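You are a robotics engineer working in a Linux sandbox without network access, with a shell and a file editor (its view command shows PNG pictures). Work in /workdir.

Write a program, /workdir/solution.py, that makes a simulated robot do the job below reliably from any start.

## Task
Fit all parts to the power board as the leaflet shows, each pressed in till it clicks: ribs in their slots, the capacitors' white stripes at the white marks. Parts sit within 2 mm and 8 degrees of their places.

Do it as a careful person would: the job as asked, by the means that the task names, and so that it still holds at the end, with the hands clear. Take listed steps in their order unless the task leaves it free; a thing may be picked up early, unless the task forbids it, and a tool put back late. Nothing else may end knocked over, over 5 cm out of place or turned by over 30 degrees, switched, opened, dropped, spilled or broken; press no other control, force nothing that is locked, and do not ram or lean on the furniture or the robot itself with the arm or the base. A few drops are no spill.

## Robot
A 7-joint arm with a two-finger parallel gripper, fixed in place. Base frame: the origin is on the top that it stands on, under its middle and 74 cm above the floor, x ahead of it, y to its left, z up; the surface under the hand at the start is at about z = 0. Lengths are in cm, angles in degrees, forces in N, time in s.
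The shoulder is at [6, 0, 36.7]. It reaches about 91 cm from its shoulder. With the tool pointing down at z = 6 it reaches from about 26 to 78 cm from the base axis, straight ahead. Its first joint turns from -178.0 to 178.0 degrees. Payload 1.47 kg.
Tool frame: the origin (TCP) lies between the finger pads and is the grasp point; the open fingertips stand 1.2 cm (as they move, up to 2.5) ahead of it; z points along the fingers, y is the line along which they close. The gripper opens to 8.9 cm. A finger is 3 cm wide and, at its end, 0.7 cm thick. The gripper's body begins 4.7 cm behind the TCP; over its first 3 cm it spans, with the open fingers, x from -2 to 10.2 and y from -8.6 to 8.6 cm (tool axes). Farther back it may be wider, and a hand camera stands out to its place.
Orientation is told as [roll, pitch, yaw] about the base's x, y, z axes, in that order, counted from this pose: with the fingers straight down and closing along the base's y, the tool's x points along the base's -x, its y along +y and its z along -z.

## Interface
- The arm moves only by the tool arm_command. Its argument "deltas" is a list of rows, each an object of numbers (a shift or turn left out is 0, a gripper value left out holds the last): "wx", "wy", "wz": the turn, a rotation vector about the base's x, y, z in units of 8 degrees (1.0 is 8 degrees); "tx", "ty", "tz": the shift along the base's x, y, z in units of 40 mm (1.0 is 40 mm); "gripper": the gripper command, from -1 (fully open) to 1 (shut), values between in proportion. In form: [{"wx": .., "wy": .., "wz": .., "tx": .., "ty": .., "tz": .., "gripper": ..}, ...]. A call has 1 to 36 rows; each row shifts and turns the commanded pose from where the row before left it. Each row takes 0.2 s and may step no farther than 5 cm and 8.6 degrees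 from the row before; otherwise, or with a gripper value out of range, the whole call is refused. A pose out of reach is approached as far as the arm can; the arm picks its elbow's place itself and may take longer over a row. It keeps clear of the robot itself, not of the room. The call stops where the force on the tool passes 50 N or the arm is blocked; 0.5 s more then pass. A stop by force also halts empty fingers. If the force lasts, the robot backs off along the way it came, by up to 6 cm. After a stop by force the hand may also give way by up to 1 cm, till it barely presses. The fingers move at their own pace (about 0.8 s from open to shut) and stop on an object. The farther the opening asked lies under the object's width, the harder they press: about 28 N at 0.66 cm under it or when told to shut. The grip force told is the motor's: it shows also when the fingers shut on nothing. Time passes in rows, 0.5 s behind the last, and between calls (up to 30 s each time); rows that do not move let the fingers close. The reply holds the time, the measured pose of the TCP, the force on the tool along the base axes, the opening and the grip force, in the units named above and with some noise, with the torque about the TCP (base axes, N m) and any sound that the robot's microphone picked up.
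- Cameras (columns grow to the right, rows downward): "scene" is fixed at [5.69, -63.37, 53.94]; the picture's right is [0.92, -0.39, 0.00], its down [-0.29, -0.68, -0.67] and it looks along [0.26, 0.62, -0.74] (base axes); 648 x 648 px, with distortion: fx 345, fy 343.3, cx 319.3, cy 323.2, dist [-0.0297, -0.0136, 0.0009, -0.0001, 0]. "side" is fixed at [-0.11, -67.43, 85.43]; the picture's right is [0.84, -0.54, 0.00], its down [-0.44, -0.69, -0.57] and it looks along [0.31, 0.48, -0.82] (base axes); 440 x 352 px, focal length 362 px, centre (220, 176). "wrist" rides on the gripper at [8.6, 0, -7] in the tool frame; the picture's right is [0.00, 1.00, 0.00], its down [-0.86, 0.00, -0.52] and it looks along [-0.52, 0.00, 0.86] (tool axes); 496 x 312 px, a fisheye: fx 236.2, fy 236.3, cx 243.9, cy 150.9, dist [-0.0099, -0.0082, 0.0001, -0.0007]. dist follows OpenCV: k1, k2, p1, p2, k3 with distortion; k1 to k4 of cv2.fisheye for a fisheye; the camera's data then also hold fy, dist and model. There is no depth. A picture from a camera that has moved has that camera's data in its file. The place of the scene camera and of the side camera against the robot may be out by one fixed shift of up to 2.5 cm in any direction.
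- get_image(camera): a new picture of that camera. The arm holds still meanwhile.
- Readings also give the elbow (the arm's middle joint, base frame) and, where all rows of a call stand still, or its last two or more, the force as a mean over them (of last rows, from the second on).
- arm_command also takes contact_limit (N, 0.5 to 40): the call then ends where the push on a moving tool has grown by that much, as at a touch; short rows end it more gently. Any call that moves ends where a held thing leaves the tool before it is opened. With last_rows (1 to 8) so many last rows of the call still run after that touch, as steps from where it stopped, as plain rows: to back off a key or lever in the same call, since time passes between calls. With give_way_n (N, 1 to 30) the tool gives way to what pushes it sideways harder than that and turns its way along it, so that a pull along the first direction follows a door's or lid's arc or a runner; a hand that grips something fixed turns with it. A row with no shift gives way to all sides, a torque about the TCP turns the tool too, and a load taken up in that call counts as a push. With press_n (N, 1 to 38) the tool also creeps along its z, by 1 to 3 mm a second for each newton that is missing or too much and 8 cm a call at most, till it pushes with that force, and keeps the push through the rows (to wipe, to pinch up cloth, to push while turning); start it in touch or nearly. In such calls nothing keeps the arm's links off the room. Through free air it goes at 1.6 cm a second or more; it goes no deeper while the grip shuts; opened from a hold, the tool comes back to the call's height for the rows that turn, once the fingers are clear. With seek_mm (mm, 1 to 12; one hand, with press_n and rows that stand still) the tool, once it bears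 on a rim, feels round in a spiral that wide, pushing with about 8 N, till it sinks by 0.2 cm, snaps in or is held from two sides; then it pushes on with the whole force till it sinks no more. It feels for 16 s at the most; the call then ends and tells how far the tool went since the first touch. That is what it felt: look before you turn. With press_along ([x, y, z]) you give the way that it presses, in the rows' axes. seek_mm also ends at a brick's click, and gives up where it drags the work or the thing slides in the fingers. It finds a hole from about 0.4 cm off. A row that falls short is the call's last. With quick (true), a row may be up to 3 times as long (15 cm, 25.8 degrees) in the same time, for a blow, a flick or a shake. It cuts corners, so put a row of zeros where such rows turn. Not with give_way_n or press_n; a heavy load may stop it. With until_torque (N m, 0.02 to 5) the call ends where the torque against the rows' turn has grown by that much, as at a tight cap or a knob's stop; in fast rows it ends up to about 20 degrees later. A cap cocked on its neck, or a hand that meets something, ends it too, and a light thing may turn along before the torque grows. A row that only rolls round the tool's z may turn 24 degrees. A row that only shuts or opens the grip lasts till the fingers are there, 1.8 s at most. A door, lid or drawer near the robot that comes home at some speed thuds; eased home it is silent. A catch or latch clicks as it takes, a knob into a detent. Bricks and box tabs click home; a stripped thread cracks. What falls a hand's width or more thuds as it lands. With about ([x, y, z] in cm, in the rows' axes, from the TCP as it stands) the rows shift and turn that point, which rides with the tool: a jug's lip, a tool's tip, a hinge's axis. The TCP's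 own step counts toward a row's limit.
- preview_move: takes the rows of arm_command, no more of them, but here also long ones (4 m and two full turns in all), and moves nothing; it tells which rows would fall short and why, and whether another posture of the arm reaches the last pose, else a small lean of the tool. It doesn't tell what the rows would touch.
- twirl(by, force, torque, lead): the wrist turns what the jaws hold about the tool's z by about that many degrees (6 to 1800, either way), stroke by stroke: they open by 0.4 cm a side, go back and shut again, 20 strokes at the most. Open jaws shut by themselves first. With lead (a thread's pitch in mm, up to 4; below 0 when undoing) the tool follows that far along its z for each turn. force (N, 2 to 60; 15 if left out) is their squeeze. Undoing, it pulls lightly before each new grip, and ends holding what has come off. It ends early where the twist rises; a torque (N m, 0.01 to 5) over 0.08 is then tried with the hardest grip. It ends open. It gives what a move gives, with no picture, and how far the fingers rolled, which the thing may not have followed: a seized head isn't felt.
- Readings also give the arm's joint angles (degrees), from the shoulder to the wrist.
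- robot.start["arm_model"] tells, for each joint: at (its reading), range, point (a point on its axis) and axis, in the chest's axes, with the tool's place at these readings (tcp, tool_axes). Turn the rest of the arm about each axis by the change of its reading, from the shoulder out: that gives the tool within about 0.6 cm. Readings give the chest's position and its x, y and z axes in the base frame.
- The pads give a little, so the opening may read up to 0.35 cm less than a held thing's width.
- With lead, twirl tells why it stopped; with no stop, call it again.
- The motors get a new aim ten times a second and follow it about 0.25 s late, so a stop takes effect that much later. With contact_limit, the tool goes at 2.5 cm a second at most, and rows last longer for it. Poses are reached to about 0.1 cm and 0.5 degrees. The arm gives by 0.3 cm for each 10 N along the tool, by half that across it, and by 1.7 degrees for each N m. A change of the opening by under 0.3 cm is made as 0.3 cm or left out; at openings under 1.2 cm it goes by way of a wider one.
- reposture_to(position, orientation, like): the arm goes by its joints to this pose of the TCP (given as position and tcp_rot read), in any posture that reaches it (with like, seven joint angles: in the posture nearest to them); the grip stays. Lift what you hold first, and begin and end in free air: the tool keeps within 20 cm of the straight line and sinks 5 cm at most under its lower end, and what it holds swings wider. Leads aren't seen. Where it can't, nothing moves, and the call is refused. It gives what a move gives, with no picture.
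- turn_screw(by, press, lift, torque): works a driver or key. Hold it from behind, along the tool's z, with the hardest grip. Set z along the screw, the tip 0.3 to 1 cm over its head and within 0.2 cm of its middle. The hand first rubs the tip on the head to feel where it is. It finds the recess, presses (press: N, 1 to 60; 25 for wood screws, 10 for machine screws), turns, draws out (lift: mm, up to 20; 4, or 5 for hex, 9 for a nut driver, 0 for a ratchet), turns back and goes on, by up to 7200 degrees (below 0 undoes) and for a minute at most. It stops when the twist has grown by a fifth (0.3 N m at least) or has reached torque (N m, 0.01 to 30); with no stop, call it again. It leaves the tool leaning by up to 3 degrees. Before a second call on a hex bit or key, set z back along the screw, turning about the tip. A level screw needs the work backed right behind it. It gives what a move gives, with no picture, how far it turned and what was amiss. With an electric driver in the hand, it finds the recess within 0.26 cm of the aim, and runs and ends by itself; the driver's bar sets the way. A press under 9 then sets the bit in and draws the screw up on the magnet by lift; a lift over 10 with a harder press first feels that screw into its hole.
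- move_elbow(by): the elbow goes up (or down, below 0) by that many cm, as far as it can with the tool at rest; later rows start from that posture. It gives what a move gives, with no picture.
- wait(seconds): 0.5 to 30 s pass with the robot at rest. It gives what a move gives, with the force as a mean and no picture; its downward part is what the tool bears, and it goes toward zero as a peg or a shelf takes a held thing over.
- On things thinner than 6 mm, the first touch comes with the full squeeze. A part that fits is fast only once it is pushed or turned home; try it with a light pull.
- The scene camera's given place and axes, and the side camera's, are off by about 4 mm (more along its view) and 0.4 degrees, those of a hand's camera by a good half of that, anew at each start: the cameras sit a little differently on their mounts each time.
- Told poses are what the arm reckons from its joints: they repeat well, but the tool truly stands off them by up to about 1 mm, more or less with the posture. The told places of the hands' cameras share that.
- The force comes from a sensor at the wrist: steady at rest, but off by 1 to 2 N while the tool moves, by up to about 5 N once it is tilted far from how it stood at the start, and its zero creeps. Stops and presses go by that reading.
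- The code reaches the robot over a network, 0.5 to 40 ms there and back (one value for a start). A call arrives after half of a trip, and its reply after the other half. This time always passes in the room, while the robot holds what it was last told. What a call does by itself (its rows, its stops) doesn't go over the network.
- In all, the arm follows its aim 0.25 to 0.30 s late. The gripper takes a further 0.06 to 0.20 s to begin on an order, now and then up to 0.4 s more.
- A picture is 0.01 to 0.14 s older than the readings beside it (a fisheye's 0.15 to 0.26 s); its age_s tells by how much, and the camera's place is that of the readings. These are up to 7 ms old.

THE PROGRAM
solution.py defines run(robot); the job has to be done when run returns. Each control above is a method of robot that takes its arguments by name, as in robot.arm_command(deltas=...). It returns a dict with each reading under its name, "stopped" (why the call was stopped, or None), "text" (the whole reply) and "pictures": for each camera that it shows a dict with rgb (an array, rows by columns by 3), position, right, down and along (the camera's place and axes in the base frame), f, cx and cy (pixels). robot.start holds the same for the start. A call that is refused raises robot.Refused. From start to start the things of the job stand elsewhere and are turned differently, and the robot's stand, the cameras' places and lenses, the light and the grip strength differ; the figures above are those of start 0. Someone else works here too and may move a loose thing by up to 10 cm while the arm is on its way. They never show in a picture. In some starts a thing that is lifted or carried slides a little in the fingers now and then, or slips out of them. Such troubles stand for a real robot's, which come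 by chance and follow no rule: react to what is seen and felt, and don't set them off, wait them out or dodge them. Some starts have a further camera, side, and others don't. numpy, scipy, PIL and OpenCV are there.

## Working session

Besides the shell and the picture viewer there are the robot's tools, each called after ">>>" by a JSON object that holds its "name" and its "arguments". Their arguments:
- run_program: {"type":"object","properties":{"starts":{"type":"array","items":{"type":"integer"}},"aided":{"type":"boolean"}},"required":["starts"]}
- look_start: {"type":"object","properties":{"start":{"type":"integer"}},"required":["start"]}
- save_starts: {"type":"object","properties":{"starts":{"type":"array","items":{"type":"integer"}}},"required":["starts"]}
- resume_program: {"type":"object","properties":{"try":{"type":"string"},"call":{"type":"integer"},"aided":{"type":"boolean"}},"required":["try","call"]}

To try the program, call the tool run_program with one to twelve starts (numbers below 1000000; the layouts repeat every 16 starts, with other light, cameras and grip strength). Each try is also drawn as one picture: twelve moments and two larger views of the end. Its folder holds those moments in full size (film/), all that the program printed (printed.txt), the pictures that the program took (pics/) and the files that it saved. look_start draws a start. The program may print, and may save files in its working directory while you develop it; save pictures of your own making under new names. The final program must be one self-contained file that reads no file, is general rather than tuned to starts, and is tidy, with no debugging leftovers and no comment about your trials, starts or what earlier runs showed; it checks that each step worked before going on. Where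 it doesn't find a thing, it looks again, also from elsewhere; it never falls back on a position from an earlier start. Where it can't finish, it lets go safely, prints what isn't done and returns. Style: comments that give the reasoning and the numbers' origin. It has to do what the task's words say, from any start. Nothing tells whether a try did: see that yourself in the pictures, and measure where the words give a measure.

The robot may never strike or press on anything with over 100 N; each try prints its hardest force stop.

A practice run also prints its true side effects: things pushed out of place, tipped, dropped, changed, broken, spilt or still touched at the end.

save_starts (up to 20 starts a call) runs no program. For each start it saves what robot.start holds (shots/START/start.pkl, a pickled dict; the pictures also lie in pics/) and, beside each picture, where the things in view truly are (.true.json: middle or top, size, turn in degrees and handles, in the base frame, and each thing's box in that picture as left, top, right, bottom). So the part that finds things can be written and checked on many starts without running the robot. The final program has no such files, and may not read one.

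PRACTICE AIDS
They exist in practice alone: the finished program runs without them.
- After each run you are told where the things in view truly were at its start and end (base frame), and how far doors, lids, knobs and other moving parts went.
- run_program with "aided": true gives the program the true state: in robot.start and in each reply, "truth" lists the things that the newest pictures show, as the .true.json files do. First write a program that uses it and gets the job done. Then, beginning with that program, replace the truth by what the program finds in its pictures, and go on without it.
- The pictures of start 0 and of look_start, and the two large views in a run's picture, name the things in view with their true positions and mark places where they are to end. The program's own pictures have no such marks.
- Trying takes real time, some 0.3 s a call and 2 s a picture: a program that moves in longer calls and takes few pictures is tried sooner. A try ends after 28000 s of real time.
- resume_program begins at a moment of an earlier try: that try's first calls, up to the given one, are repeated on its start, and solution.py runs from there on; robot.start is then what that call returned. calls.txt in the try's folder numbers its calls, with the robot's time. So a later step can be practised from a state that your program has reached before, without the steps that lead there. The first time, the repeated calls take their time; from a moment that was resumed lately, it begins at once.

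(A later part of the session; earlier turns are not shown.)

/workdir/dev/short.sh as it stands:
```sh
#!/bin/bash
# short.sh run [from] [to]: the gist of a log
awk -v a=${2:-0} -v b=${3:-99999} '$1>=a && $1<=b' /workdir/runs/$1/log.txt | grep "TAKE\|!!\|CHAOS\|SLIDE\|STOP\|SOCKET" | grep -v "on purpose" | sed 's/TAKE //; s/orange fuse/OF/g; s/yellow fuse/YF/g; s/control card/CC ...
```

>>> {"name": "run_program", "arguments": {"starts": [115,116,117,118,119,120,121,122,123,124,125,126]}}

```text
start 115: the program ran to its end; ended at 3701 s after 2136 calls; force stops 4, the hardest at 78 N; side effects: none; picture: runs/034_start115/film.png
truly, at the start (base frame, cm): capacitor middle [30.6, 76.3, 1.5], turned 61.0 degrees; capacitor middle [50.3, 67.6, 1.5], turned -11.0 degrees; capacitor middle [39.7, 62.9, 1.5], turned 93.0 degrees; capacitor middle [19.5, 65.7, 3.4], turned -94.0 degrees; ring choke middle [44.8, 51.5, 0.9], turned -22.0 degrees; relay middle [22.0, 57.6, 3.0], turned 40.0 degrees; relay middle [24.3, 47.6, 1.6], turned 153.0 degrees; control card middle [32.0, 13.7, 3.2], turned -90.0 degrees; driver card middle [32.0, 20.1, 3.2], turned -90.0 degrees; orange fuse middle [27.6, 20.1, 2.6], turned -90.0 degrees; orange fuse middle [23.6, 13.7, 2.6], turned -90.0 degrees; yellow fuse middle [27.6, 13.7, 2.6], turned -90.0 degrees; orange fuse middle [23.6, 20.1, 2.6], turned -90.0 degrees; short terminal block middle [18.3, 29.2, 0.8], turned -63.0 degrees; long terminal block middle [21.3, 37.6, 0.8], turned -114.0 degrees; kitting block middle [25.5, 16.9, 1.4], turned -90.0 degrees
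truly, at the end (base frame, cm): capacitor middle [38.9, 46.1, 4.9], turned -89.0 degrees; capacitor middle [38.9, 37.7, 5.0], turned -88.0 degrees; capacitor middle [39.0, 41.8, 4.9], turned -88.0 degrees; capacitor middle [38.9, 50.2, 4.9], turned -89.0 degrees; ring choke middle [12.0, 45.5, 2.4], turned 30.0 degrees; relay middle [22.1, 28.9, 1.4], turned 51.0 degrees; relay middle [34.0, 49.8, 4.3], turned -90.0 degrees; control card middle [0.2, 44.9, 2.3], turned -120.0 degrees; driver card middle [31.5, 20.7, 3.4], turned -85.0 degrees; orange fuse middle [26.8, 20.5, 2.6], turned -85.0 degrees; orange fuse middle [23.3, 13.8, 2.6], turned -85.0 degrees; yellow fuse middle [27.4, 14.2, 2.6], turned -85.0 degrees; orange fuse middle [22.8, 20.2, 2.6], turned -84.0 degrees; short terminal block middle [17.9, 28.8, 0.8], turned -62.0 degrees; long terminal block middle [22.3, 25.5, 0.8], turned -87.0 degrees; kitting block middle [30.0, 29.8, 4.7], turned -73.0 degrees
CRASH
END fitted 5 troubles 19 sim 3700 real 3351

start 116: the program ran to its end; ended at 1455 s after 963 calls; force stops 0; side effects: none; picture: runs/034_start116/film.png
truly, at the start (base frame, cm): capacitor middle [67.6, -45.0, 1.5], turned 167.0 degrees; capacitor middle [54.8, -39.0, 3.4], turned 125.0 degrees; capacitor middle [47.0, -40.1, 2.2], turned 77.0 degrees; capacitor middle [59.0, -32.8, 3.4], turned 150.0 degrees; ring choke middle [38.6, -17.8, 0.9], turned -180.0 degrees; relay middle [69.2, -33.2, 1.3], turned -43.0 degrees; relay middle [45.5, -18.4, 1.3], turned -137.0 degrees; control card middle [-0.8, -41.2, 3.2], turned 164.0 degrees; driver card middle [5.4, -43.0, 3.2], turned 164.0 degrees; orange fuse middle [6.6, -38.8, 2.6], turned 164.0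 degrees; orange fuse middle [1.6, -33.1, 2.6], turned 164.0 degrees; yellow fuse middle [0.5, -37.0, 2.6], turned 164.0 degrees; orange fuse middle [7.8, -34.9, 2.6], turned 164.0 degrees; short terminal block middle [23.7, -24.7, 0.8], turned -89.0 degrees; long terminal block middle [26.4, -44.8, 0.8], turned -73.0 degrees; kitting block middle [54.8, -32.8, 1.3], turned -180.0 degrees
truly, at the end (base frame, cm): capacitor middle [31.8, -38.9, 4.9], turned -179.0 degrees; capacitor middle [36.0, -38.9, 5.0], turned 180.0 degrees; capacitor middle [27.6, -38.9, 5.0], turned 180.0 degrees; capacitor middle [40.2, -38.9, 4.9], turned 178.0 degrees; ring choke middle [22.4, -38.9, 4.8], turned -180.0 degrees; relay middle [35.4, -34.0, 4.3], turned 180.0 degrees; relay middle [39.8, -34.0, 4.4], turned -180.0 degrees; control card middle [29.6, -34.0, 4.7], turned 180.0 degrees; driver card middle [23.0, -34.0, 4.7], turned -180.0 degrees; orange fuse middle [40.2, -30.9, 4.1], turned 180.0 degrees; orange fuse middle [35.4, -28.2, 4.1], turned 0.0 degrees; yellow fuse middle [35.4, -30.9, 4.2], turned 180.0 degrees; orange fuse middle [40.2, -28.2, 4.2], turned 0.0 degrees; short terminal block middle [28.8, -29.8, 3.9], turned -180.0 degrees; long terminal block middle [23.0, -29.8, 3.9], turned 180.0 degrees; power board leaflet middle [31.0, -58.2, 13.3], turned 180.0 degrees
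END fitted 15 troubles 1 sim 1455 real 1591

start 117: the program ran to its end; ended at 1498 s after 953 calls; force stops 0; side effects: none; picture: runs/034_start117/film.png
truly, at the start (base frame, cm): capacitor middle [80.5, 29.2, 1.5], turned -56.0 degrees; capacitor middle [73.6, 24.8, 1.5], turned 71.0 degrees; capacitor middle [60.3, 22.7, 3.4], turned -58.0 degrees; capacitor middle [71.5, 38.6, 1.5], turned 6.0 degrees; ring choke middle [55.3, 17.4, 1.2], turned 57.0 degrees; relay middle [32.0, 10.7, 1.3], turned 101.0 degrees; relay middle [38.9, 25.5, 1.3], turned 171.0 degrees; control card middle [29.4, -18.4, 3.2], turned -126.0 degrees; driver card middle [33.2, -13.2, 3.2], turned -126.0 degrees; orange fuse middle [29.5, -10.6, 2.6], turned -126.0 degrees; orange fuse middle [22.6, -13.5, 2.6], turned -126.0 degrees; yellow fuse middle [25.8, -15.8, 2.6], turned -126.0 degrees; orange fuse middle [26.3, -8.3, 2.6], turned -126.0 degrees; short terminal block middle [29.1, 15.9, 0.8], turned -26.0 degrees; long terminal block middle [26.6, 1.0, 0.8], turned -8.0 degrees; kitting block middle [58.6, 30.0, 1.3], turned -133.0 degrees
truly, at the end (base frame, cm): capacitor middle [47.0, -0.9, 4.9], turned -134.0 degrees; capacitor middle [53.0, 5.0, 4.9], turned -135.0 degrees; capacitor middle [55.9, 8.0, 4.9], turned -137.0 degrees; capacitor middle [50.0, 2.1, 4.9], turned -135.0 degrees; ring choke middle [43.3, -4.6, 4.8], turned -135.0 degrees; relay middle [52.2, 11.2, 4.3], turned -135.0 degrees; relay middle [49.1, 8.1, 4.3], turned -135.0 degrees; control card middle [44.9, 4.0, 4.7], turned -135.0 degrees; driver card middle [40.3, -0.7, 4.7], turned -135.0 degrees; orange fuse middle [50.3, 13.6, 4.1], turned 45.0 degrees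; orange fuse middle [45.0, 12.2, 4.1], turned -135.0 degrees; yellow fuse middle [46.9, 10.2, 4.1], turned 45.0 degrees; orange fuse middle [48.4, 15.6, 4.1], turned -135.0 degrees; short terminal block middle [41.4, 6.3, 3.9], turned -135.0 degrees; long terminal block middle [37.3, 2.2, 3.9], turned -135.0 degrees; power board leaflet middle [59.3, -12.2, 13.3], turned -130.0 degrees
END fitted 15 troubles 0 sim 1498 real 1583

start 118: the program ran to its end; ended at 1855 s after 1192 calls; force stops 0; side effects: none; picture: runs/034_start118/film.png
truly, at the start (base frame, cm): capacitor middle [71.7, -44.4, 1.5], turned 17.0 degrees; capacitor middle [66.1, -50.9, 1.5], turned -19.0 degrees; capacitor middle [53.4, -45.5, 1.5], turned -71.0 degrees; capacitor middle [76.5, -32.4, 1.5], turned -45.0 degrees; ring choke middle [54.4, -22.7, 1.5], turned -147.0 degrees; relay middle [65.9, -21.7, 1.6], turned 12.0 degrees; relay middle [44.5, -20.7, 1.3], turned -83.0 degrees; control card middle [10.8, -30.5, 3.2], turned -153.0 degrees; driver card middle [16.5, -27.7, 3.2], turned -153.0 degrees; orange fuse middle [14.5, -23.7, 2.6], turned -153.0 degrees; orange fuse middle [7.0, -23.0, 2.6], turned -153.0 degrees; yellow fuse middle [8.8, -26.6, 2.6], turned -153.0 degrees; orange fuse middle [12.7, -20.1, 2.6], turned -153.0 degrees; short terminal block middle [17.1, -31.3, 1.4], turned 79.0 degrees; long terminal block middle [4.2, -56.7, 0.8], turned -5.0 degrees; power board leaflet middle [37.2, -57.1, 13.3], turned -180.0 degrees
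truly, at the end (base frame, cm): capacitor middle [36.7, -38.9, 4.9], turned 180.0 degrees; capacitor middle [32.6, -38.9, 4.9], turned 179.0 degrees; capacitor middle [41.0, -38.9, 4.9], turned 179.0 degrees; capacitor middle [45.2, -38.9, 4.9], turned -179.0 degrees; ring choke middle [27.4, -38.9, 4.8], turned 0.0 degrees; relay middle [40.4, -34.0, 4.3], turned -180.0 degrees; relay middle [44.8, -34.0, 4.3], turned -180.0 degrees; control card middle [34.6, -34.0, 4.7], turned -180.0 degrees; driver card middle [28.0, -34.0, 4.7], turned -180.0 degrees; orange fuse middle [45.2, -30.9, 4.1], turned 0.0 degrees; orange fuse middle [45.2, -28.2, 4.2], turned -180.0 degrees; yellow fuse middle [40.4, -30.9, 4.2], turned -180.0 degrees; orange fuse middle [40.4, -28.2, 4.2], turned -180.0 degrees; short terminal block middle [33.8, -29.8, 3.9], turned -180.0 degrees; long terminal block middle [28.0, -29.8, 3.9], turned 180.0 degrees; power board leaflet middle [37.2, -57.1, 13.3], turned -180.0 degrees
END fitted 15 troubles 2 sim 1855 real 2013

start 119: the program ran to its end; ended at 1560 s after 999 calls; force stops 0; side effects: none; picture: runs/034_start119/film.png
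truly, at the start (base frame, cm): capacitor middle [61.9, -54.2, 1.5], turned 148.0 degrees; capacitor middle [56.6, -47.3, 1.5], turned -171.0 degrees; capacitor middle [47.3, -45.0, 1.5], turned -34.0 degrees; capacitor middle [71.7, -31.2, 1.5], turned -15.0 degrees; ring choke middle [64.7, -41.2, 0.9], turned -173.0 degrees; relay middle [65.8, -18.5, 1.3], turned 2.0 degrees; relay middle [55.0, -19.9, 1.3], turned -87.0 degrees; control card middle [-1.3, -33.8, 3.2], turned 162.0 degrees; driver card middle [4.8, -35.8, 3.2], turned 162.0 degrees; orange fuse middle [6.2, -31.5, 2.6], turned 162.0 degrees; orange fuse middle [1.3, -25.8, 2.6], turned 162.0 degrees; yellow fuse middle [0.1, -29.6, 2.6], turned 162.0 degrees; orange fuse middle [7.4, -27.7, 2.6], turned 162.0 degrees; short terminal block middle [20.3, -44.6, 0.8], turned 163.0 degrees; long terminal block middle [12.4, -27.7, 1.3], turned 94.0 degrees; power board leaflet middle [31.0, -58.2, 13.3], turned 180.0 degrees
truly, at the end (base frame, cm): capacitor middle [27.6, -38.9, 4.9], turned -180.0 degrees; capacitor middle [36.0, -38.9, 4.9], turned 179.0 degrees; capacitor middle [40.2, -38.9, 4.9], turned 180.0 degrees; capacitor middle [31.8, -38.9, 5.0], turned -179.0 degrees; ring choke middle [22.4, -38.9, 4.8], turned 0.0 degrees; relay middle [35.4, -34.1, 4.3], turned 180.0 degrees; relay middle [39.8, -34.1, 4.3], turned 180.0 degrees; control card middle [29.6, -34.0, 4.7], turned 180.0 degrees; driver card middle [23.0, -34.0, 4.7], turned 180.0 degrees; orange fuse middle [40.2, -30.9, 4.1], turned 1.0 degrees; orange fuse middle [35.4, -28.2, 4.2], turned 180.0 degrees; yellow fuse middle [35.4, -30.9, 4.2], turned 0.0 degrees; orange fuse middle [40.2, -28.2, 4.2], turned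 0.0 degrees; short terminal block middle [28.8, -29.8, 3.9], turned -180.0 degrees; long terminal block middle [23.0, -29.8, 3.9], turned 180.0 degrees; power board leaflet middle [31.0, -58.2, 13.3], turned 180.0 degrees
END fitted 15 troubles 0 sim 1560 real 1739

start 120: the program ran to its end; ended at 2270 s after 1411 calls; force stops 0; side effects: none; picture: runs/034_start120/film.png
truly, at the start (base frame, cm): capacitor middle [73.6, 19.1, 1.5], turned -173.0 degrees; capacitor middle [81.2, 6.5, 1.5], turned 100.0 degrees; capacitor middle [65.9, -1.2, 1.5], turned -46.0 degrees; capacitor middle [65.6, 29.0, 1.5], turned -23.0 degrees; ring choke middle [32.3, 2.5, 0.9], turned 99.0 degrees; relay middle [42.8, 12.9, 1.3], turned -24.0 degrees; relay middle [39.2, 26.1, 1.3], turned -140.0 degrees; control card middle [25.7, -20.3, 3.2], turned -132.0 degrees; driver card middle [30.0, -15.6, 3.2], turned -132.0 degrees; orange fuse middle [26.7, -12.6, 2.6], turned -132.0 degrees; orange fuse middle [19.4, -14.7, 2.6], turned -132.0 degrees; yellow fuse middle [22.4, -17.4, 2.6], turned -132.0 degrees; orange fuse middle [23.7, -9.9, 2.6], turned -132.0 degrees; short terminal block middle [36.6, -21.9, 0.8], turned -141.0 degrees; long terminal block middle [58.2, -6.1, 0.8], turned -25.0 degrees; kitting block middle [61.9, 15.5, 1.3], turned -135.0 degrees
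truly, at the end (base frame, cm): capacitor middle [52.9, -2.0, 4.9], turned -135.0 degrees; capacitor middle [50.0, -5.0, 4.9], turned -135.0 degrees; capacitor middle [47.0, -8.0, 4.9], turned -135.0 degrees; capacitor middle [55.9, 0.9, 4.9], turned -136.0 degrees; ring choke middle [43.3, -11.7, 4.8], turned 45.0 degrees; relay middle [49.0, 1.0, 4.3], turned -135.0 degrees; relay middle [52.2, 4.1, 4.3], turned -136.0 degrees; control card middle [45.0, -3.1, 4.7], turned -135.0 degrees; driver card middle [40.3, -7.8, 4.7], turned -135.0 degrees; orange fuse middle [50.3, 6.5, 4.1], turned -135.0 degrees; orange fuse middle [48.4, 8.5, 4.1], turned -135.0 degrees; yellow fuse middle [46.9, 3.2, 4.1], turned 45.0 degrees; orange fuse middle [45.0, 5.0, 4.1], turned -135.0 degrees; short terminal block middle [41.4, -0.7, 3.9], turned -135.0 degrees; long terminal block middle [37.3, -4.8, 3.9], turned -135.0 degrees; power board leaflet middle [62.1, -20.6, 13.3], turned -135.0 degrees
END fitted 15 troubles 6 sim 2270 real 2207

start 121: the program ran to its end; ended at 1653 s after 1038 calls; force stops 0; side effects: none; picture: runs/034_start121/film.png
truly, at the start (base frame, cm): capacitor middle [32.1, 66.6, 1.5], turned 57.0 degrees; capacitor middle [39.0, 54.8, 3.4], turned -145.0 degrees; capacitor middle [35.0, 46.2, 1.5], turned -90.0 degrees; capacitor middle [25.4, 69.7, 1.5], turned -100.0 degrees; ring choke middle [22.3, 28.9, 0.9], turned 89.0 degrees; relay middle [12.8, 57.0, 1.3], turned -53.0 degrees; relay middle [19.4, 39.2, 1.3], turned -68.0 degrees; control card middle [37.6, 4.7, 3.2], turned -97.0 degrees; driver card middle [38.4, 11.0, 3.2], turned -97.0 degrees; orange fuse middle [34.0, 11.6, 2.6], turned -97.0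 degrees; orange fuse middle [29.2, 5.7, 2.6], turned -97.0 degrees; yellow fuse middle [33.2, 5.2, 2.6], turned -97.0 degrees; orange fuse middle [30.0, 12.1, 2.6], turned -97.0 degrees; short terminal block middle [22.5, 19.5, 0.8], turned -173.0 degrees; long terminal block middle [41.2, -5.6, 0.8], turned -28.0 degrees; power board leaflet middle [55.2, 30.3, 13.3], turned -86.0 degrees
truly, at the end (base frame, cm): capacitor middle [38.8, 36.0, 4.9], turned -89.0 degrees; capacitor middle [38.8, 40.2, 4.9], turned -90.0 degrees; capacitor middle [38.9, 27.6, 4.9], turned -90.0 degrees; capacitor middle [38.9, 31.8, 4.9], turned -91.0 degrees; ring choke middle [38.9, 22.4, 4.8], turned 90.0 degrees; relay middle [34.0, 39.8, 4.3], turned -90.0 degrees; relay middle [34.0, 35.4, 4.3], turned -90.0 degrees; control card middle [34.0, 29.6, 4.7], turned -90.0 degrees; driver card middle [34.0, 23.0, 4.7], turned -90.0 degrees; orange fuse middle [30.9, 40.2, 4.1], turned 89.0 degrees; orange fuse middle [28.2, 35.4, 4.2], turned 90.0 degrees; yellow fuse middle [30.9, 35.4, 4.1], turned 90.0 degrees; orange fuse middle [28.2, 40.2, 4.1], turned 90.0 degrees; short terminal block middle [29.8, 28.8, 3.9], turned -90.0 degrees; long terminal block middle [29.8, 23.0, 3.9], turned -90.0 degrees; power board leaflet middle [55.2, 30.3, 13.3], turned -86.0 degrees
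END fitted 15 troubles 1 sim 1653 real 1722

start 122: the program ran to its end; ended at 1694 s after 1086 calls; force stops 0; side effects: none; picture: runs/034_start122/film.png
truly, at the start (base frame, cm): capacitor middle [81.7, 16.4, 1.5], turned 94.0 degrees; capacitor middle [72.7, 17.6, 1.9], turned -6.0 degrees; capacitor middle [70.7, 13.7, 1.5], turned 19.0 degrees; capacitor middle [79.4, 35.3, 1.5], turned -138.0 degrees; ring choke middle [58.6, 20.7, 1.7], turned 24.0 degrees; relay middle [44.7, 32.4, 1.3], turned 83.0 degrees; relay middle [46.5, 23.3, 1.3], turned -166.0 degrees; control card middle [30.0, -10.8, 3.2], turned -128.0 degrees; driver card middle [33.9, -5.7, 3.2], turned -128.0 degrees; orange fuse middle [30.4, -3.0, 2.6], turned -128.0 degrees; orange fuse middle [23.3, -5.6, 2.6], turned -128.0 degrees; yellow fuse middle [26.5, -8.1, 2.6], turned -128.0 degrees; orange fuse middle [27.2, -0.5, 2.6], turned -128.0 degrees; short terminal block middle [38.1, 19.1, 0.8], turned 29.0 degrees; long terminal block middle [33.3, 6.3, 1.1], turned 122.0 degrees; power board leaflet middle [66.6, -8.6, 13.3], turned -135.0 degrees
truly, at the end (base frame, cm): capacitor middle [53.5, 5.6, 4.9], turned -137.0 degrees; capacitor middle [59.4, 11.5, 4.9], turned -137.0 degrees; capacitor middle [56.5, 8.5, 4.9], turned -136.0 degrees; capacitor middle [50.5, 2.7, 4.9], turned -134.0 degrees; ring choke middle [46.9, -1.1, 4.8], turned -136.0 degrees; relay middle [55.7, 14.7, 4.4], turned -135.0 degrees; relay middle [52.6, 11.6, 4.3], turned -135.0 degrees; control card middle [48.5, 7.5, 4.7], turned -136.0 degrees; driver card middle [43.9, 2.8, 4.7], turned -136.0 degrees; orange fuse middle [53.8, 17.2, 4.1], turned 46.0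 degrees; orange fuse middle [48.5, 15.7, 4.1], turned -135.0 degrees; yellow fuse middle [50.4, 13.8, 4.1], turned -135.0 degrees; orange fuse middle [51.9, 19.1, 4.1], turned 45.0 degrees; short terminal block middle [45.0, 9.9, 3.9], turned -136.0 degrees; long terminal block middle [40.9, 5.8, 3.9], turned -136.0 degrees; power board leaflet middle [66.6, -8.6, 13.3], turned -135.0 degrees
END fitted 15 troubles 1 sim 1694 real 1827

start 123: the program ran to its end; ended at 1373 s after 923 calls; force stops 0; side effects: none; picture: runs/034_start123/film.png
truly, at the start (base frame, cm): capacitor middle [76.4, -37.1, 1.5], turned -64.0 degrees; capacitor middle [63.2, -27.4, 3.4], turned 134.0 degrees; capacitor middle [58.6, -44.6, 1.5], turned -178.0 degrees; capacitor middle [75.1, -23.4, 1.5], turned -10.0 degrees; ring choke middle [65.8, -40.1, 0.9], turned 166.0 degrees; relay middle [50.3, -19.1, 1.3], turned -158.0 degrees; relay middle [47.7, -44.2, 1.6], turned -124.0 degrees; control card middle [11.4, -26.6, 3.2], turned 164.0 degrees; driver card middle [17.5, -28.4, 3.2], turned 164.0 degrees; orange fuse middle [18.7, -24.1, 2.6], turned 164.0 degrees; orange fuse middle [13.7, -18.5, 2.6], turned 164.0 degrees; yellow fuse middle [12.6, -22.4, 2.6], turned 164.0 degrees; orange fuse middle [19.9, -20.3, 2.6], turned 164.0 degrees; short terminal block middle [43.7, -15.7, 0.8], turned -162.0 degrees; long terminal block middle [29.6, -11.5, 0.8], turned 23.0 degrees; copper winding middle [-1.5, -31.3, 0.7], turned -180.0 degrees
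truly, at the end (base frame, cm): capacitor middle [41.8, -38.9, 5.0], turned -179.0 degrees; capacitor middle [50.2, -38.9, 4.9], turned -179.0 degrees; capacitor middle [37.6, -38.9, 4.9], turned -179.0 degrees; capacitor middle [46.0, -38.9, 4.9], turned -179.0 degrees; ring choke middle [32.4, -38.9, 4.8], turned -180.0 degrees; relay middle [49.8, -34.1, 4.3], turned 180.0 degrees; relay middle [45.4, -34.1, 4.3], turned 180.0 degrees; control card middle [39.6, -34.0, 4.7], turned 180.0 degrees; driver card middle [33.0, -34.0, 4.7], turned 180.0 degrees; orange fuse middle [50.2, -30.9, 4.1], turned -1.0 degrees; orange fuse middle [45.4, -28.2, 4.1], turned 0.0 degrees; yellow fuse middle [45.4, -30.9, 4.1], turned -180.0 degrees; orange fuse middle [50.2, -28.2, 4.1], turned 0.0 degrees; short terminal block middle [38.8, -29.8, 3.9], turned 180.0 degrees; long terminal block middle [33.0, -29.8, 3.9], turned -180.0 degrees; power board leaflet middle [41.0, -58.2, 13.3], turned -180.0 degrees
END fitted 15 troubles 1 sim 1373 real 1443

start 124: the program ran to its end; ended at 1479 s after 948 calls; force stops 0; side effects: none; picture: runs/034_start124/film.png
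truly, at the start (base frame, cm): capacitor middle [15.1, 56.3, 1.5], turned 73.0 degrees; capacitor middle [23.6, 45.2, 1.5], turned 41.0 degrees; capacitor middle [22.8, 37.6, 2.1], turned 49.0 degrees; capacitor middle [14.1, 30.2, 3.4], turned -20.0 degrees; ring choke middle [25.8, 14.8, 0.9], turned -171.0 degrees; relay middle [34.4, 21.2, 1.3], turned -179.0 degrees; relay middle [23.9, 31.2, 1.7], turned -21.0 degrees; control card middle [64.6, 32.5, 3.2], turned 4.0 degrees; driver card middle [58.2, 32.1, 3.2], turned 4.0 degrees; orange fuse middle [58.5, 27.6, 2.6], turned 4.0 degrees; orange fuse middle [65.2, 24.1, 2.6], turned 4.0 degrees; yellow fuse middle [64.9, 28.1, 2.6], turned 4.0 degrees; orange fuse middle [58.8, 23.6, 2.6], turned 4.0 degrees; short terminal block middle [57.0, 15.6, 1.4], turned 175.0 degrees; long terminal block middle [72.8, 27.0, 0.8], turned 105.0 degrees
truly, at the end (base frame, cm): capacitor middle [34.0, 38.9, 4.9], turned -1.0 degrees; capacitor middle [42.3, 38.9, 4.9], turned -3.0 degrees; capacitor middle [38.2, 38.9, 5.0], turned 0.0 degrees; capacitor middle [29.8, 38.9, 5.0], turned -1.0 degrees; ring choke middle [47.6, 38.9, 4.8], turned 180.0 degrees; relay middle [30.2, 34.0, 4.3], turned -1.0 degrees; relay middle [34.6, 34.0, 4.3], turned 0.0 degrees; control card middle [40.4, 34.0, 4.7], turned 0.0 degrees; driver card middle [47.0, 34.0, 4.7], turned 0.0 degrees; orange fuse middle [34.6, 28.2, 4.1], turned 0.0 degrees; orange fuse middle [29.8, 28.2, 4.1], turned 0.0 degrees; yellow fuse middle [34.6, 30.9, 4.1], turned 0.0 degrees; orange fuse middle [29.8, 30.9, 4.2], turned 0.0 degrees; short terminal block middle [41.2, 29.8, 3.9], turned 0.0 degrees; long terminal block middle [47.0, 29.8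, 3.9], turned 0.0 degrees; power board leaflet middle [46.4, 55.0, 13.3], turned 2.0 degrees
END fitted 15 troubles 4 sim 1479 real 1692

start 125: the program ran to its end; ended at 1625 s after 994 calls; force stops 0; side effects: none; picture: runs/034_start125/film.png
truly, at the start (base frame, cm): capacitor middle [61.0, -32.1, 3.4], turned -162.0 degrees; capacitor middle [63.0, -44.3, 1.5], turned -101.0 degrees; capacitor middle [50.8, -39.5, 1.5], turned -132.0 degrees; capacitor middle [61.3, -25.9, 3.4], turned 148.0 degrees; ring choke middle [71.0, -36.3, 0.9], turned -88.0 degrees; relay middle [71.6, -9.0, 1.3], turned 11.0 degrees; relay middle [76.4, -16.0, 1.3], turned 108.0 degrees; control card middle [5.2, -36.4, 3.2], turned -175.0 degrees; driver card middle [11.6, -35.9, 3.2], turned -175.0 degrees; orange fuse middle [11.2, -31.5, 2.6], turned -175.0 degrees; orange fuse middle [4.5, -28.0, 2.6], turned -175.0 degrees; yellow fuse middle [4.8, -32.0, 2.6], turned -175.0 degrees; orange fuse middle [10.8, -27.5, 2.6], turned -175.0 degrees; short terminal block middle [32.0, -14.5, 0.8], turned 42.0 degrees; long terminal block middle [16.1, -7.9, 0.8], turned -103.0 degrees; kitting block middle [57.1, -25.7, 1.3], turned 178.0 degrees
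truly, at the end (base frame, cm): capacitor middle [45.2, -33.9, 4.9], turned -179.0 degrees; capacitor middle [32.6, -33.9, 4.9], turned 180.0 degrees; capacitor middle [36.8, -33.9, 5.0], turned 179.0 degrees; capacitor middle [41.0, -33.9, 4.9], turned -180.0 degrees; ring choke middle [27.4, -33.9, 4.8], turned 0.0 degrees; relay middle [44.8, -29.0, 4.3], turned -179.0 degrees; relay middle [40.4, -29.0, 4.3], turned -180.0 degrees; control card middle [34.6, -29.0, 4.7], turned -180.0 degrees; driver card middle [28.0, -29.0, 4.7], turned -180.0 degrees; orange fuse middle [45.2, -25.9, 4.1], turned 0.0 degrees; orange fuse middle [45.2, -23.2, 4.1], turned -180.0 degrees; yellow fuse middle [40.4, -25.9, 4.2], turned -180.0 degrees; orange fuse middle [40.4, -23.2, 4.1], turned 0.0 degrees; short terminal block middle [33.8, -24.8, 3.9], turned 180.0 degrees; long terminal block middle [28.0, -24.8, 3.9], turned 180.0 degrees; power board leaflet middle [36.0, -53.2, 13.3], turned 180.0 degrees
END fitted 15 troubles 0 sim 1625 real 1778

start 126: the program ran to its end; ended at 1925 s after 1284 calls; force stops 1, the hardest at 175 N; side effects: pb block was pushed out of place; picture: runs/034_start126/film.png
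truly, at the start (base frame, cm): capacitor middle [59.0, -57.6, 1.5], turned -27.0 degrees; capacitor middle [57.9, -51.0, 1.5], turned -86.0 degrees; capacitor middle [51.5, -42.0, 1.5], turned 178.0 degrees; capacitor middle [72.7, -20.4, 1.5], turned -10.0 degrees; ring choke middle [31.2, -24.0, 0.9], turned -74.0 degrees; relay middle [60.2, -13.4, 1.3], turned 39.0 degrees; relay middle [54.1, -10.3, 1.3], turned 154.0 degrees; control card middle [11.8, -33.1, 3.2], turned 179.0 degrees; driver card middle [18.2, -33.3, 3.2], turned 179.0 degrees; orange fuse middle [18.3, -28.8, 2.6], turned 179.0 degrees; orange fuse middle [12.0, -24.7, 2.6], turned 179.0 degrees; yellow fuse middle [11.9, -28.7, 2.6], turned 179.0 degrees; orange fuse middle [18.4, -24.9, 2.6], turned 179.0 degrees; short terminal block middle [28.0, -16.0, 0.8], turned -173.0 degrees; long terminal block middle [17.1, -37.6, 1.3], turned 154.0 degrees; power board leaflet middle [30.4, -57.4, 13.3], turned -177.0 degrees
truly, at the end (base frame, cm): capacitor middle [32.6, -38.9, 4.9], turned 179.0 degrees; capacitor middle [45.2, -38.9, 4.9], turned 180.0 degrees; capacitor middle [36.8, -38.9, 4.9], turned 179.0 degrees; capacitor middle [41.0, -38.9, 4.9], turned -179.0 degrees; ring choke middle [27.4, -38.9, 4.8], turned 180.0 degrees; relay middle [40.4, -34.0, 4.3], turned 180.0 degrees; relay middle [44.8, -34.0, 4.3], turned 180.0 degrees; control card middle [34.6, -34.0, 4.8], turned -180.0 degrees; driver card middle [28.0, -34.0, 4.7], turned 180.0 degrees; orange fuse middle [45.2, -30.9, 4.1], turned 1.0 degrees; orange fuse middle [40.4, -28.2, 4.1], turned -180.0 degrees; yellow fuse middle [40.4, -30.9, 4.2], turned 0.0 degrees; orange fuse middle [45.2, -28.2, 4.1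], turned 0.0 degrees; short terminal block middle [33.8, -29.8, 3.9], turned 180.0 degrees; long terminal block middle [28.0, -29.8, 3.9], turned 180.0 degrees; power board leaflet middle [30.4, -57.4, 13.3], turned -177.0 degrees
END fitted 15 troubles 4 sim 1925 real 1957
```

```bash
cd /workdir; cp final_029.py solution.py; cd dev; ./short.sh 034_start126 | cut -c1-130; grep -n "STOP" ../runs/034_start126/log.txt | head
```

```text
 93 SOCKET 0 cap real 301
 145 cap at [58 -51 1] c7.8 w 2.9 mg 0.40 45->45 ring nests up
 217 cap at [64 -33 3] c0.9 w 2.9 mg 0.60 0->0 board FINAL
 266 SOCKET 1 cap real 524
 281 cap at [73 -20 1] c7.8 w 2.9 mg 0.40 45->45 ring nests up
 339 cap at [64 -33 3] c0.9 w 2.9 mg 0.60 0->0 board FINAL
 385 SOCKET 2 cap real 643
 399 cap at [52 -42 1] c12.5 w 4.6 mg 0.25 0->0 table[47 -18] lying
 454 cap at [47 -18 1] c8.1 w 2.9 mg 0.60 45->45 ring nests up
 514 cap at [64 -33 3] c0.9 w 2.9 mg 0.60 0->0 board FINAL
 559 SOCKET 3 cap real 874
 570 cap at [59 -58 1] c16.0 w 2.9 mg 0.25 25->25 table[47 -18] lying
 616 cap at [47 -18 1] c8.1 w 2.9 mg 0.40 45->45 ring nests up
 704 cap at [64 -33 3] c3.1 w 2.9 mg 0.60 17->15 board FINAL
 753 SOCKET 4 ring choke real 1049
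 764 ring choke at [31 -24 1] c14.7 w 3.8 mg 0.10 25->30 table[47 -18] lying
 780 !! ring choke: the fingers met something
 795 ring choke at [31 -24 1] c15.2 w 3.8 mg 0.10 25->30 table[47 -18] lying
 840 ring choke at [47 -17 1] c11.3 w 3.4 mg 0.25 50->45 table[51 0] up
 877 ring choke at [51 0 2] c0.8 w 1.4 mg 0.60 0->0 board FINAL
 914 SOCKET 5 relay real 1202
 946 relay at [54 -10 1] c7.3 w 2.8 mg 0.60 60->30 table[47 -18] up
 982 relay at [47 -18 2] c1.0 w 2.8 mg 0.60 0->0 board FINAL
1040 STOP stopped in row 4: the force on the tool passed its limit at 175 N (the readings are from after the s
1042 SOCKET 6 relay real 1313
1042 relay at [60 -14 1] c7.7 w 2.8 mg 0.60 30->60 table[47 -18] up
1068 relay at [47 -18 2] c2.0 w 2.8 mg 0.60 0->0 board FINAL
1112 SOCKET 7 CC real 1362
1112 CC at [12 -33 3] c2.6 w 0.2 mg 0.60 0->0 board FINAL
1146 SOCKET 8 DC real 1391
1146 DC at [18 -33 3] c2.4 w 0.2 mg 0.60 0->0 board FINAL
1170 SOCKET 9 YF real 1411
1170 YF at [12 -29 3] c3.7 w 2.9 mg 0.60 0->0 board FINAL
1212 SOCKET 10 OF real 1443
1212 OF at [18 -29 3] c3.9 w 2.9 mg 0.60 0->0 board FINAL
1283 SOCKET 11 OF real 1499
1283 OF at [19 -25 3] c2.9 w 0.8 mg 0.60 0->0 board FINAL
1323 SOCKET 12 OF real 1529
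1340 OF at [12 -25 3] c3.1 w 0.8 mg 0.60 0->0 board FINAL
1382 SOCKET 13 short real 1568
1398 short at [28 -16 1] c10.4 w 2.2 mg 0.40 60->30 table[47 -18] up
1436 short at [47 -18 2] c1.5 w 2.2 mg 0.60 0->0 board FINAL
1466 SOCKET 14 long real 1634
1584 !! long: it's nowhere to be seen
1674 !! long: it's nowhere to be seen
1765 !! long: it's nowhere to be seen
1829 long at [17 -38 1] c9.7 w 3.2 mg 0.40 17->60 table[48 -18] up
1869 long at [48 -18 2] c1.9 w 3.2 mg 0.60 0->0 board FINAL
1925 !! All parts are fitted.
158:1040    STOP stopped in row 4: the force on the tool passed its limit at 175 N (the readings are from after the stop); the  insert/press_home/bear_down/glide/follow/follow
```

```bash
cd /workdir/dev; ./short.sh 034_start115 | cut -c1-130
```

```text
 92 SOCKET 0 cap real 219
 117 cap at [20 66 3] c0.9 w 2.9 mg 0.60 0->0 board FINAL
 159 SOCKET 1 cap real 299
 215 cap at [31 76 1] c7.8 w 2.9 mg 0.60 45->45 ring nests up
 277 cap at [20 66 3] c0.9 w 2.9 mg 0.60 0->0 board FINAL
 320 SOCKET 2 cap real 551
 320 cap at [40 63 1] c12.0 w 4.6 mg 0.60 0->0 table[12 46] lying
 364 cap at [12 46 2] c7.9 w 2.9 mg 0.40 45->45 ring nests up
 432 cap at [20 66 3] c0.9 w 2.9 mg 0.60 0->0 board FINAL
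 476 SOCKET 3 cap real 685
 476 cap at [50 67 1] c12.5 w 2.9 mg 0.25 36->60 ring nests up
 528 cap at [25 69 3] c5.3 w 2.9 mg 0.60 25->30 board FINAL
 607 SOCKET 4 ring choke real 822
 644 !! ring choke: the fingers can't get at it
 644 SLIDE [45.58 47.2 3.23][180 0 -170] [43.89 56.75 3.23] 0
 679 ring choke at [44 60 1] c12.0 w 3.8 mg 0.40 6->0 table[12 46] lying
 719 ring choke at [12 46 1] c10.2 w 3.4 mg 0.25 50->45 table[12 46] up
 760 ring choke at [12 46 2] c0.8 w 1.4 mg 0.60 0->0 board FINAL
 797 STOP stopped in row 3: the force on the tool passed its limit at 60 N (the readings are from after the st
 797 !! ring choke: stopped in row 3: the force on the tool passed its limit at 60 N (the readings are from af
 826 ring choke at [12 46 2] c0.9 w 1.4 mg 0.60 0->0 board FINAL
 853 STOP the force on the tool passed its limit at 68 N (the readings are from after the stop); the commanded
 853 !! ring choke: the force on the tool passed its limit at 68 N (the readings are from after the stop); the
 883 ring choke at [12 46 2] c1.6 w 1.4 mg 0.60 0->0 board FINAL
 908 STOP the held thing left the tool; the commanded pose is now the measured one fill/insert/enter/approach/
 908 !! ring choke: the held thing left the tool; the commanded pose is now the measured one
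 924 ring choke at [37 32 7] c11.4 w 3.8 mg 0.40 5->0 table[2 46] lying
 962 ring choke at [3 46 1] c10.9 w 3.4 mg 0.25 51->45 table[12 46] up
 997 ring choke at [12 46 2] c1.7 w 1.4 mg 0.60 0->0 board FINAL
1015 STOP the held thing left the tool; the commanded pose is now the measured one fill/insert/enter/approach/
1015 !! ring choke: the held thing left the tool; the commanded pose is now the measured one
1058 ring choke at [33 33 6] c7.1 w 3.8 mg 0.60 48->15 table[12 45] up
1072 !! ring choke: the fingers met something
1093 ring choke at [33 33 6] c7.2 w 3.8 mg 0.60 46->15 table[12 45] up
1111 !! ring choke: the fingers met something
1126 ring choke at [33 33 6] c7.5 w 3.4 mg 0.60 47->15 table[12 45] up
1156 !! ring choke: the fingers met something
1171 ring choke at [33 33 6] c8.9 w 3.4 mg 0.25 47->15 table[12 45] up
1235 ring choke at [12 45 2] c1.3 w 1.4 mg 0.60 0->0 board FINAL
1317 !! ring choke: it doesn't go home
1356 ring choke at [47 32 2] c12.9 w 3.4 mg 0.60 13->15 table[2 46] lying
1413 ring choke at [3 46 1] c10.2 w 3.4 mg 0.40 50->45 table[12 46] up
1445 ring choke at [12 46 2] c2.8 w 1.4 mg 0.60 0->0 board FINAL
1464 STOP the force on the tool passed its limit at 57 N (the readings are from after the stop); the commanded
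1464 !! ring choke: the force on the tool passed its limit at 57 N (the readings are from after the stop); the
1492 ring choke at [12 46 2] c3.0 w 3.4 mg 0.60 0->0 board FINAL
1554 !! ring choke: it doesn't go home
1586 ring choke at [46 33 1] c12.6 w 3.4 mg 0.40 6->0 table[12 45] lying
1640 ring choke at [13 45 1] c10.2 w 3.4 mg 0.25 49->45 table[12 46] up
1675 !! GIVEN UP the ring choke can't be fitted
1677 SOCKET 5 relay real 1860
1728 relay at [24 48 2] c11.9 w 2.8 mg 0.25 22->15 table[2 46] lying
1773 relay at [2 46 1] c8.6 w 2.8 mg 0.60 30->60 table[2 46] up
1812 relay at [2 46 2] c1.0 w 2.8 mg 0.60 0->0 board FINAL
1866 SOCKET 6 relay real 1986
2051 SLIDE [24.9 23.51 5.05][180 0 -90] [24.9 19.11 5.05] 0
2101 SLIDE [29.1 15.91 5.45][-180 0 -90] [29.1 22.31 5.45] 0
2362 !! relay: it's nowhere to be seen
2812 !! relay: it's nowhere to be seen
2990 !! No close look: can't get a view
3176 !! relay: it's nowhere to be seen
3236 SLIDE [24.88 24.99 4.63][180 0 -90] [24.88 20.59 4.63] 0
3558 !! relay: it's nowhere to be seen
3558 !! GIVEN UP the relay can't be fitted
3561 SOCKET 7 CC real 3228
3561 CC at [32 15 3] c2.7 w 0.2 mg 0.60 0->0 board FINAL
3655 STOP stopped in row 6: the force on the tool passed its limit at 78 N (the readings are from after the st
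3658 !! CC: it doesn't go down there
3669 !! Can't put it there: the block isn't where it was
```

```bash
cd /workdir/dev; awk '$1>=982 && $1<=1043' ../runs/034_start126/log.txt | cut -c1-260; grep -n "class Arm" -A210 src/30_arm.py | sed -n 20,215p
```

```text
 982 TAKE relay at [ 47. -18.   2.] cost 1.0 w 2.8 mg 0.60 lean 0->0 board FINAL
 987   hover #101 moved [0.   0.03 0.  ] 
 991   took w 2.79 grip 28
 997   hold #102 sh 0.16 e 0.92 tip 1 gain 0.99 d [-0.05 -0.03  0.  ]  
 997   socket d [-0.01  0.07] e 0.40
 999   touch f [-0.  0.  1.] off [ 0.02 -0.05  2.8 ] 
1001   press f [-2.  1. 11.] off [ 0.02 -0.11  2.77] 
1007   seek 3 f [ 0. -0.  8.] off [-0.32  0.05  0.74]  it sank and bears again, or
1021   bear  8@0.89 14@0.90 20@0.91 26@0.85 33@0.82 34@0.80 36@0.78 38@0.78 40@0.77 1@0.78 side N 2 drift 0.07 rot 0.6
1021   let go at [ 44.62 -33.85   4.92] f [ 0. -1.  1.]
1040     heard: snap
1040    STOP stopped in row 4: the force on the tool passed its limit at 175 N (the readings are from after the stop); the  insert/press_home/bear_down/glide/follow/follow
1040   bear TIP 6@1.14 12@1.13 19@1.12 25@1.12 31@1.11 37@1.11 41@1.10 42@1.10 3@0.50 side N 2 drift 0.28 rot 0.7
1042   press_home relay True
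1042 SOCKET 6 relay real 1313
1042 TAKE relay at [ 60. -14.   1.] cost 7.7 w 2.8 mg 0.60 lean 30->60 table[ 47. -18.] up
188-    def follow(self, poses, rest=0, **options):
189-        """Go through poses a row each, then rest for some rows; tells why it was stopped."""
190-        grip = float(np.clip(1 - 2 * self.opening / WIDEST, -1, 1))
191-        steps = [offset(B, A) / np.repeat([4, np.radians(8)], 3) for A, B in zip([self.aim, *poses], poses)]
192-        rows = [dict(zip(("tx", "ty", "tz", "wx", "wy", "wz"), map(float, step)), gripper=grip) for step in steps]
193-        rows += [{"gripper": grip}] * rest
194-        for first in range(0, len(rows), 36):
195-            self.note(self.robot.arm_command(deltas=rows[first:first + 36], **options))
196-            due = [self.aim, *poses[:first + 36]][-1]
197-            if self.short and not self.stopped and np.any(np.greater(apart(self.tool, due), (0.3, 1.5))):
198-                self.stopped = "the arm falls short"
199-            if self.stopped:
200-                break
201-        self.aim = self.tool if self.stopped or "press_n" in options else due
202-        return self.stopped
203-
204-    def glide(self, target, pace=4.5, **options):
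205-        return self.follow(line(self.aim, target, pace), **options)
206-
207-    def settle(self, target):
208-        """Correct what is off by more than the arm's own steps allow (0.12 cm, 0.5 degrees)."""
209-        for _ in range(3):
210-            error = offset(self.tool, target)
211-            off = np.abs(error) > np.repeat([0.085, np.radians(0.45)], 3)
212-            if not off.any():
213-                break
214-            self.aim = nudged(target, np.where(off, error, offset(self.aim, target)))
215-            self.must(self.glide(target, rest=1))
216-
217-    def set_opening(self, opening):
218-        self.opening = min(opening, WIDEST)
219-        self.follow([], rest=1)
220-
221-    def press(self, force, **options):
222-        """Push down gently, giving way sideways so that a part can follow its socket."""
223-        force = float(np.clip(self.zero[2] + force, 1, 38))
224-        return self.follow([], rest=6, press_n=force, press_along=[0, 0, -1], give_way_n=1, **options)
225-
226-    def bear_down(self, force, lowest):
227-        """Push straight down till a click, or up to a force, or till the tool is as low as that.
228-
229-        The arm gives by 1 cm for 13 N and creeps outward by half as much, which would tip a
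230-        part over. So it goes in steps that allow for this, each making good the last one's
231-        drift and yielding by 1 cm for 30 N from the side. If it sinks under 22 N or more
232-        without a click, the fingers are sliding down what they hold and would strike the socket.
233-        """
234-        start, before, clicks = self.tool, self.tool, self.clicks
235-        down = -Z - 0.5 * unit((start[:3, 3] - self.chain.shoulder) * [1, 1, 0])
236-        for _ in range(20):
237-            felt, sunk, before = self.force - self.zero, (before - self.tool)[2, 3], self.tool
238-            sliding = self.load is not None and felt[2] > 22 and sunk > 0.2
239-            if self.clicks > clicks or felt[2] > force or self.tool[2, 3] < lowest or sliding:
240-                break
241-            step = offset(start, self.tool) * [0.7, 0.7, 0, 0.7, 0.7, 0.7]
242-            step[:3] += felt * [0.7, 0.7, 0] / 30 + down * np.clip((force - felt[2]) / 25, 0.15, 0.4)
243-            if self.follow([nudged(self.aim, step)], rest=2):
244-                break
245-        self.glide(self.tool, pace=1.0, rest=1)
246-
247-    @staticmethod
248-    def must(stopped):
249-        if stopped:
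250-            raise Trouble(stopped)
251-
252-    def free(self, tools, room, margin):
253-        widths = (self.width, self.width) if self.load is not None else sorted((self.width, self.opening))
254-        ok = room.takes_hand(tools, *widths, margin)
255-        return ok.all() and (self.load is None or room.clear(tools, self.load, margin, margin).all())
256-
257-    def climb(self, tool, posture, room):
258-        """The way up from a pose: (clearance of hand and load, pose, posture) every 2 cm.
259-        Where the arm would fold or stretch too far it also leads outward or inward."""
260-        points = np.vstack([*hand_points(2.0, 2.0)] + ([] if self.load is None else [self.load]))
261-        way = [(carry(tool, points)[:, 2].min(), tool, posture)]
262-        while way[-1][0] < 30:
263-            clearance, tool, posture = way[-1]
264-            easier = unit((tool[:3, 3] - self.chain.shoulder) * [1, 1, 0]) * np.sign(posture[3] - 90)
265-            for aside in (0, 1, 2.5, 4):
266-                higher = shifted(tool, 2 * Z + aside * easier)
267-                reached = self.nearest(higher, posture, 35)
268-                if reached is not None and (not aside or self.free(line(tool, higher, 1.0), room, 0.15)):
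269-                    way.append((clearance + 2, higher, reached))
270-                    break
271-            else:
272-                break
273-        return way
274-
275-    def travel(self, target, room, lifts=4):
276-        """Go to a pose: up, across as low as is safe (what slips out falls less far), down."""
277-        goal, _ = self.chain.best(target, room, self.joints, step=1.0)
278-        if goal is None:
279-            raise Trouble("out of reach")
280-        ways = self.climb(self.aim, self.joints, room), self.climb(target, goal, room)
281-        for height in (1.5, 3.5, 6.5, 9.5, 14, 20, 30):
282-            up, down = (way[:1 + sum(step[0] < height for step in way)] for way in ways)
283-            (_, start, first), (_, end, last) = up[-1], down[-1]
284-            lift, sink = [step[1] for step in up[1:]], [step[1] for step in down[-2::-1]]
285-            straight = self.nearest(end, first, 45)
286-            if straight is not None and np.abs(straight - last).max() < 25:
287-                if self.free(line(start, end, 1.0, 2.0), room, 1.0):
288-                    # The arm follows late, so it waits a row at each corner.
289-                    over = line(start, end, pace=4.5 if self.load is None else 2.5)
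290-                    return self.must(self.follow(lift + lift[-1:] + [*over, end] + sink, rest=1))
291-            route = (self.load is not None and self.low_route(first, last, room)
292-                     or self.route(first, last, room, tries=0 if height < 6 else 30 if height < 30 else 300))
293-            if route:
294-                if lift or self.load is None and abs(self.width - self.opening) > 0.3:
295-                    self.must(self.follow(lift, rest=1))
296-                if all(self.swing(posture, room) for posture in route):
297-                    return self.must(self.follow([*line(self.aim, end)] + sink, rest=1))
298-                if lifts:
299-                    return self.travel(target, room, lifts - 1)
300-                break
301-        if not lifts or ways[0][-1][0] >= 30:
302-            raise Trouble("no free way")
303-        # Near the ends of its joints the robot may still find a way up that climb doesn't.
304-        self.glide(shifted(self.tool, 4 * Z), pace=1.0, rest=1)
305-        self.aim = self.tool
306-        return self.travel(target, room, lifts - 1)
307-
308-    def nearest(self, tool, posture, within):
309-        """The posture that rows would lead to from a given one, if one is within so many degrees."""
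310-        q = self.chain.postures(tool, step=1.0)
311-        change = np.linalg.norm(q - posture, axis=1)
312-        return q[change.argmin()] if len(q) and change.min() < within else None
313-
314-    def sweep(self, first, last):
315-        return self.chain.forward(np.linspace(first, last, int(np.abs(last - first).max() / 2) + 2))
316-
317-    def passes(self, first, last, room, margin=1.2, berth=3.5):
318-        """The robot may end in a posture 20 degrees off the one asked for, which moves the middle
319-        of a swing of over 40 degrees by 1 cm or more: there it needs a wider berth."""
320-        tools, joints = self.sweep(first, last)
321-        middle = tools[len(tools) // 4:-len(tools) // 4] if np.abs(last - first).max() > 40 else tools[:0]
322-        return room.takes_arm(joints).all() and self.free(tools, room, margin) and self.free(middle, room, berth)
323-
324-    def route(self, first, last, room, tries):
325-        """Postures to pass on a free way. Where the tool would dip or swing wide on the direct
326-        one, some are tried at random beside it, the nearest first."""
327-        if self.passes(first, last, room):
328-            return [last]
329-        if not (self.passes(first, first, room) and self.passes(last, last, room)):
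330-            return None
331-        for spread in np.linspace(5, 45, 300)[:tries]:
332-            shares = np.sort(self.dice.uniform(0.1, 0.9, (1 + (spread > 12), 1)), 0)
333-            aside = spread * self.dice.normal(size=7) * [0.5, 1, 0.5, 1, 0.5, 1, 0.3]
334-            stops = [first, *np.clip(first + shares * (last - first) + aside, self.chain.low, self.chain.high), last]
335-            if all(self.passes(a, b, room) for a, b in zip(stops, stops[1:])):
336-                return stops[1:]
337-        return None
338-
339-    def low_route(self, first, last, room):
340-        """Postures to pass with a load, in short stages and as low as is free, so that it neither falls
341-        far nor flies if it slips out. The hand turns as on the direct way, but goes evenly round the base."""
342-        direct = np.linspace(first, last, int(np.abs(last - first).max() / 15) + 2)
343-        tools, foot = self.chain.forward(direct)[0], self.chain.shoulder * [1, 1, 0]
344-        out = tools[:, :3, 3] - foot
345-        polar = np.c_[across(out, 0), np.unwrap(heading(out.T), period=360), out[:, 2]]
346-        stops = [first]
347-        for n, (radius, azimuth, height) in enumerate(np.linspace(polar[0], polar[-1], len(direct))[1:-1], 1):
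348-            for rise, wider in itertools.product(np.arange(0, 12, 1.5), (0, 4, -4, 8)):
349-                place = foot + turn(Z, azimuth) @ (radius + wider, 0, height + rise)
350-                posture = self.nearest(pose(place, tools[n, :3, :3]), (direct[n] + stops[-1]) / 2, 60)
351-                if posture is not None and self.passes(stops[-1], posture, room):
352-                    if n < len(direct) - 2 or self.passes(posture, last, room):
353-                        stops.append(posture)
354-                        break
355-            else:
356-                return None
357-        return stops[1:] + [last] if self.passes(stops[-1], last, room) else None
358-
359-    def swing(self, posture, room, depth=0):
360-        """Go by the joints; in halves where the robot would find the tool's way too curved. The arm
361-        picks its elbow's place itself, so the way is checked anew; tells whether it was still free."""
362-        if not self.passes(self.joints, posture, room, 0.9, 0.9):
363-            return False
364-        tools, _ = self.sweep(self.joints, posture)
365-        places = tools[:, :3, 3]
366-        astray = np.linalg.norm(places - np.linspace(places[0], places[-1], len(places)), axis=1).max()
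367-        if depth >= 3 or astray < 15 and places[:, 2].min() > min(places[0, 2], places[-1, 2]) - 3:
368-            angles = Rotation.from_matrix(tools[-1, :3, :3] @ DOWN).as_euler("xyz", degrees=True)
369-            try:
370-                self.note(self.robot.reposture_to(position=places[-1].tolist(), orientation=angles.tolist(),
371-                                                  like=posture.tolist()))
372-                self.aim = self.tool if self.stopped else tools[-1]
373-                self.must(self.stopped)
374-                return True
375-            except self.robot.Refused as refusal:
376-                if depth >= 3:
377-                    raise Trouble(str(refusal)) from refusal
378-        return self.swing((self.joints + posture) / 2, room, depth + 1) and self.swing(posture, room, depth + 1)
```

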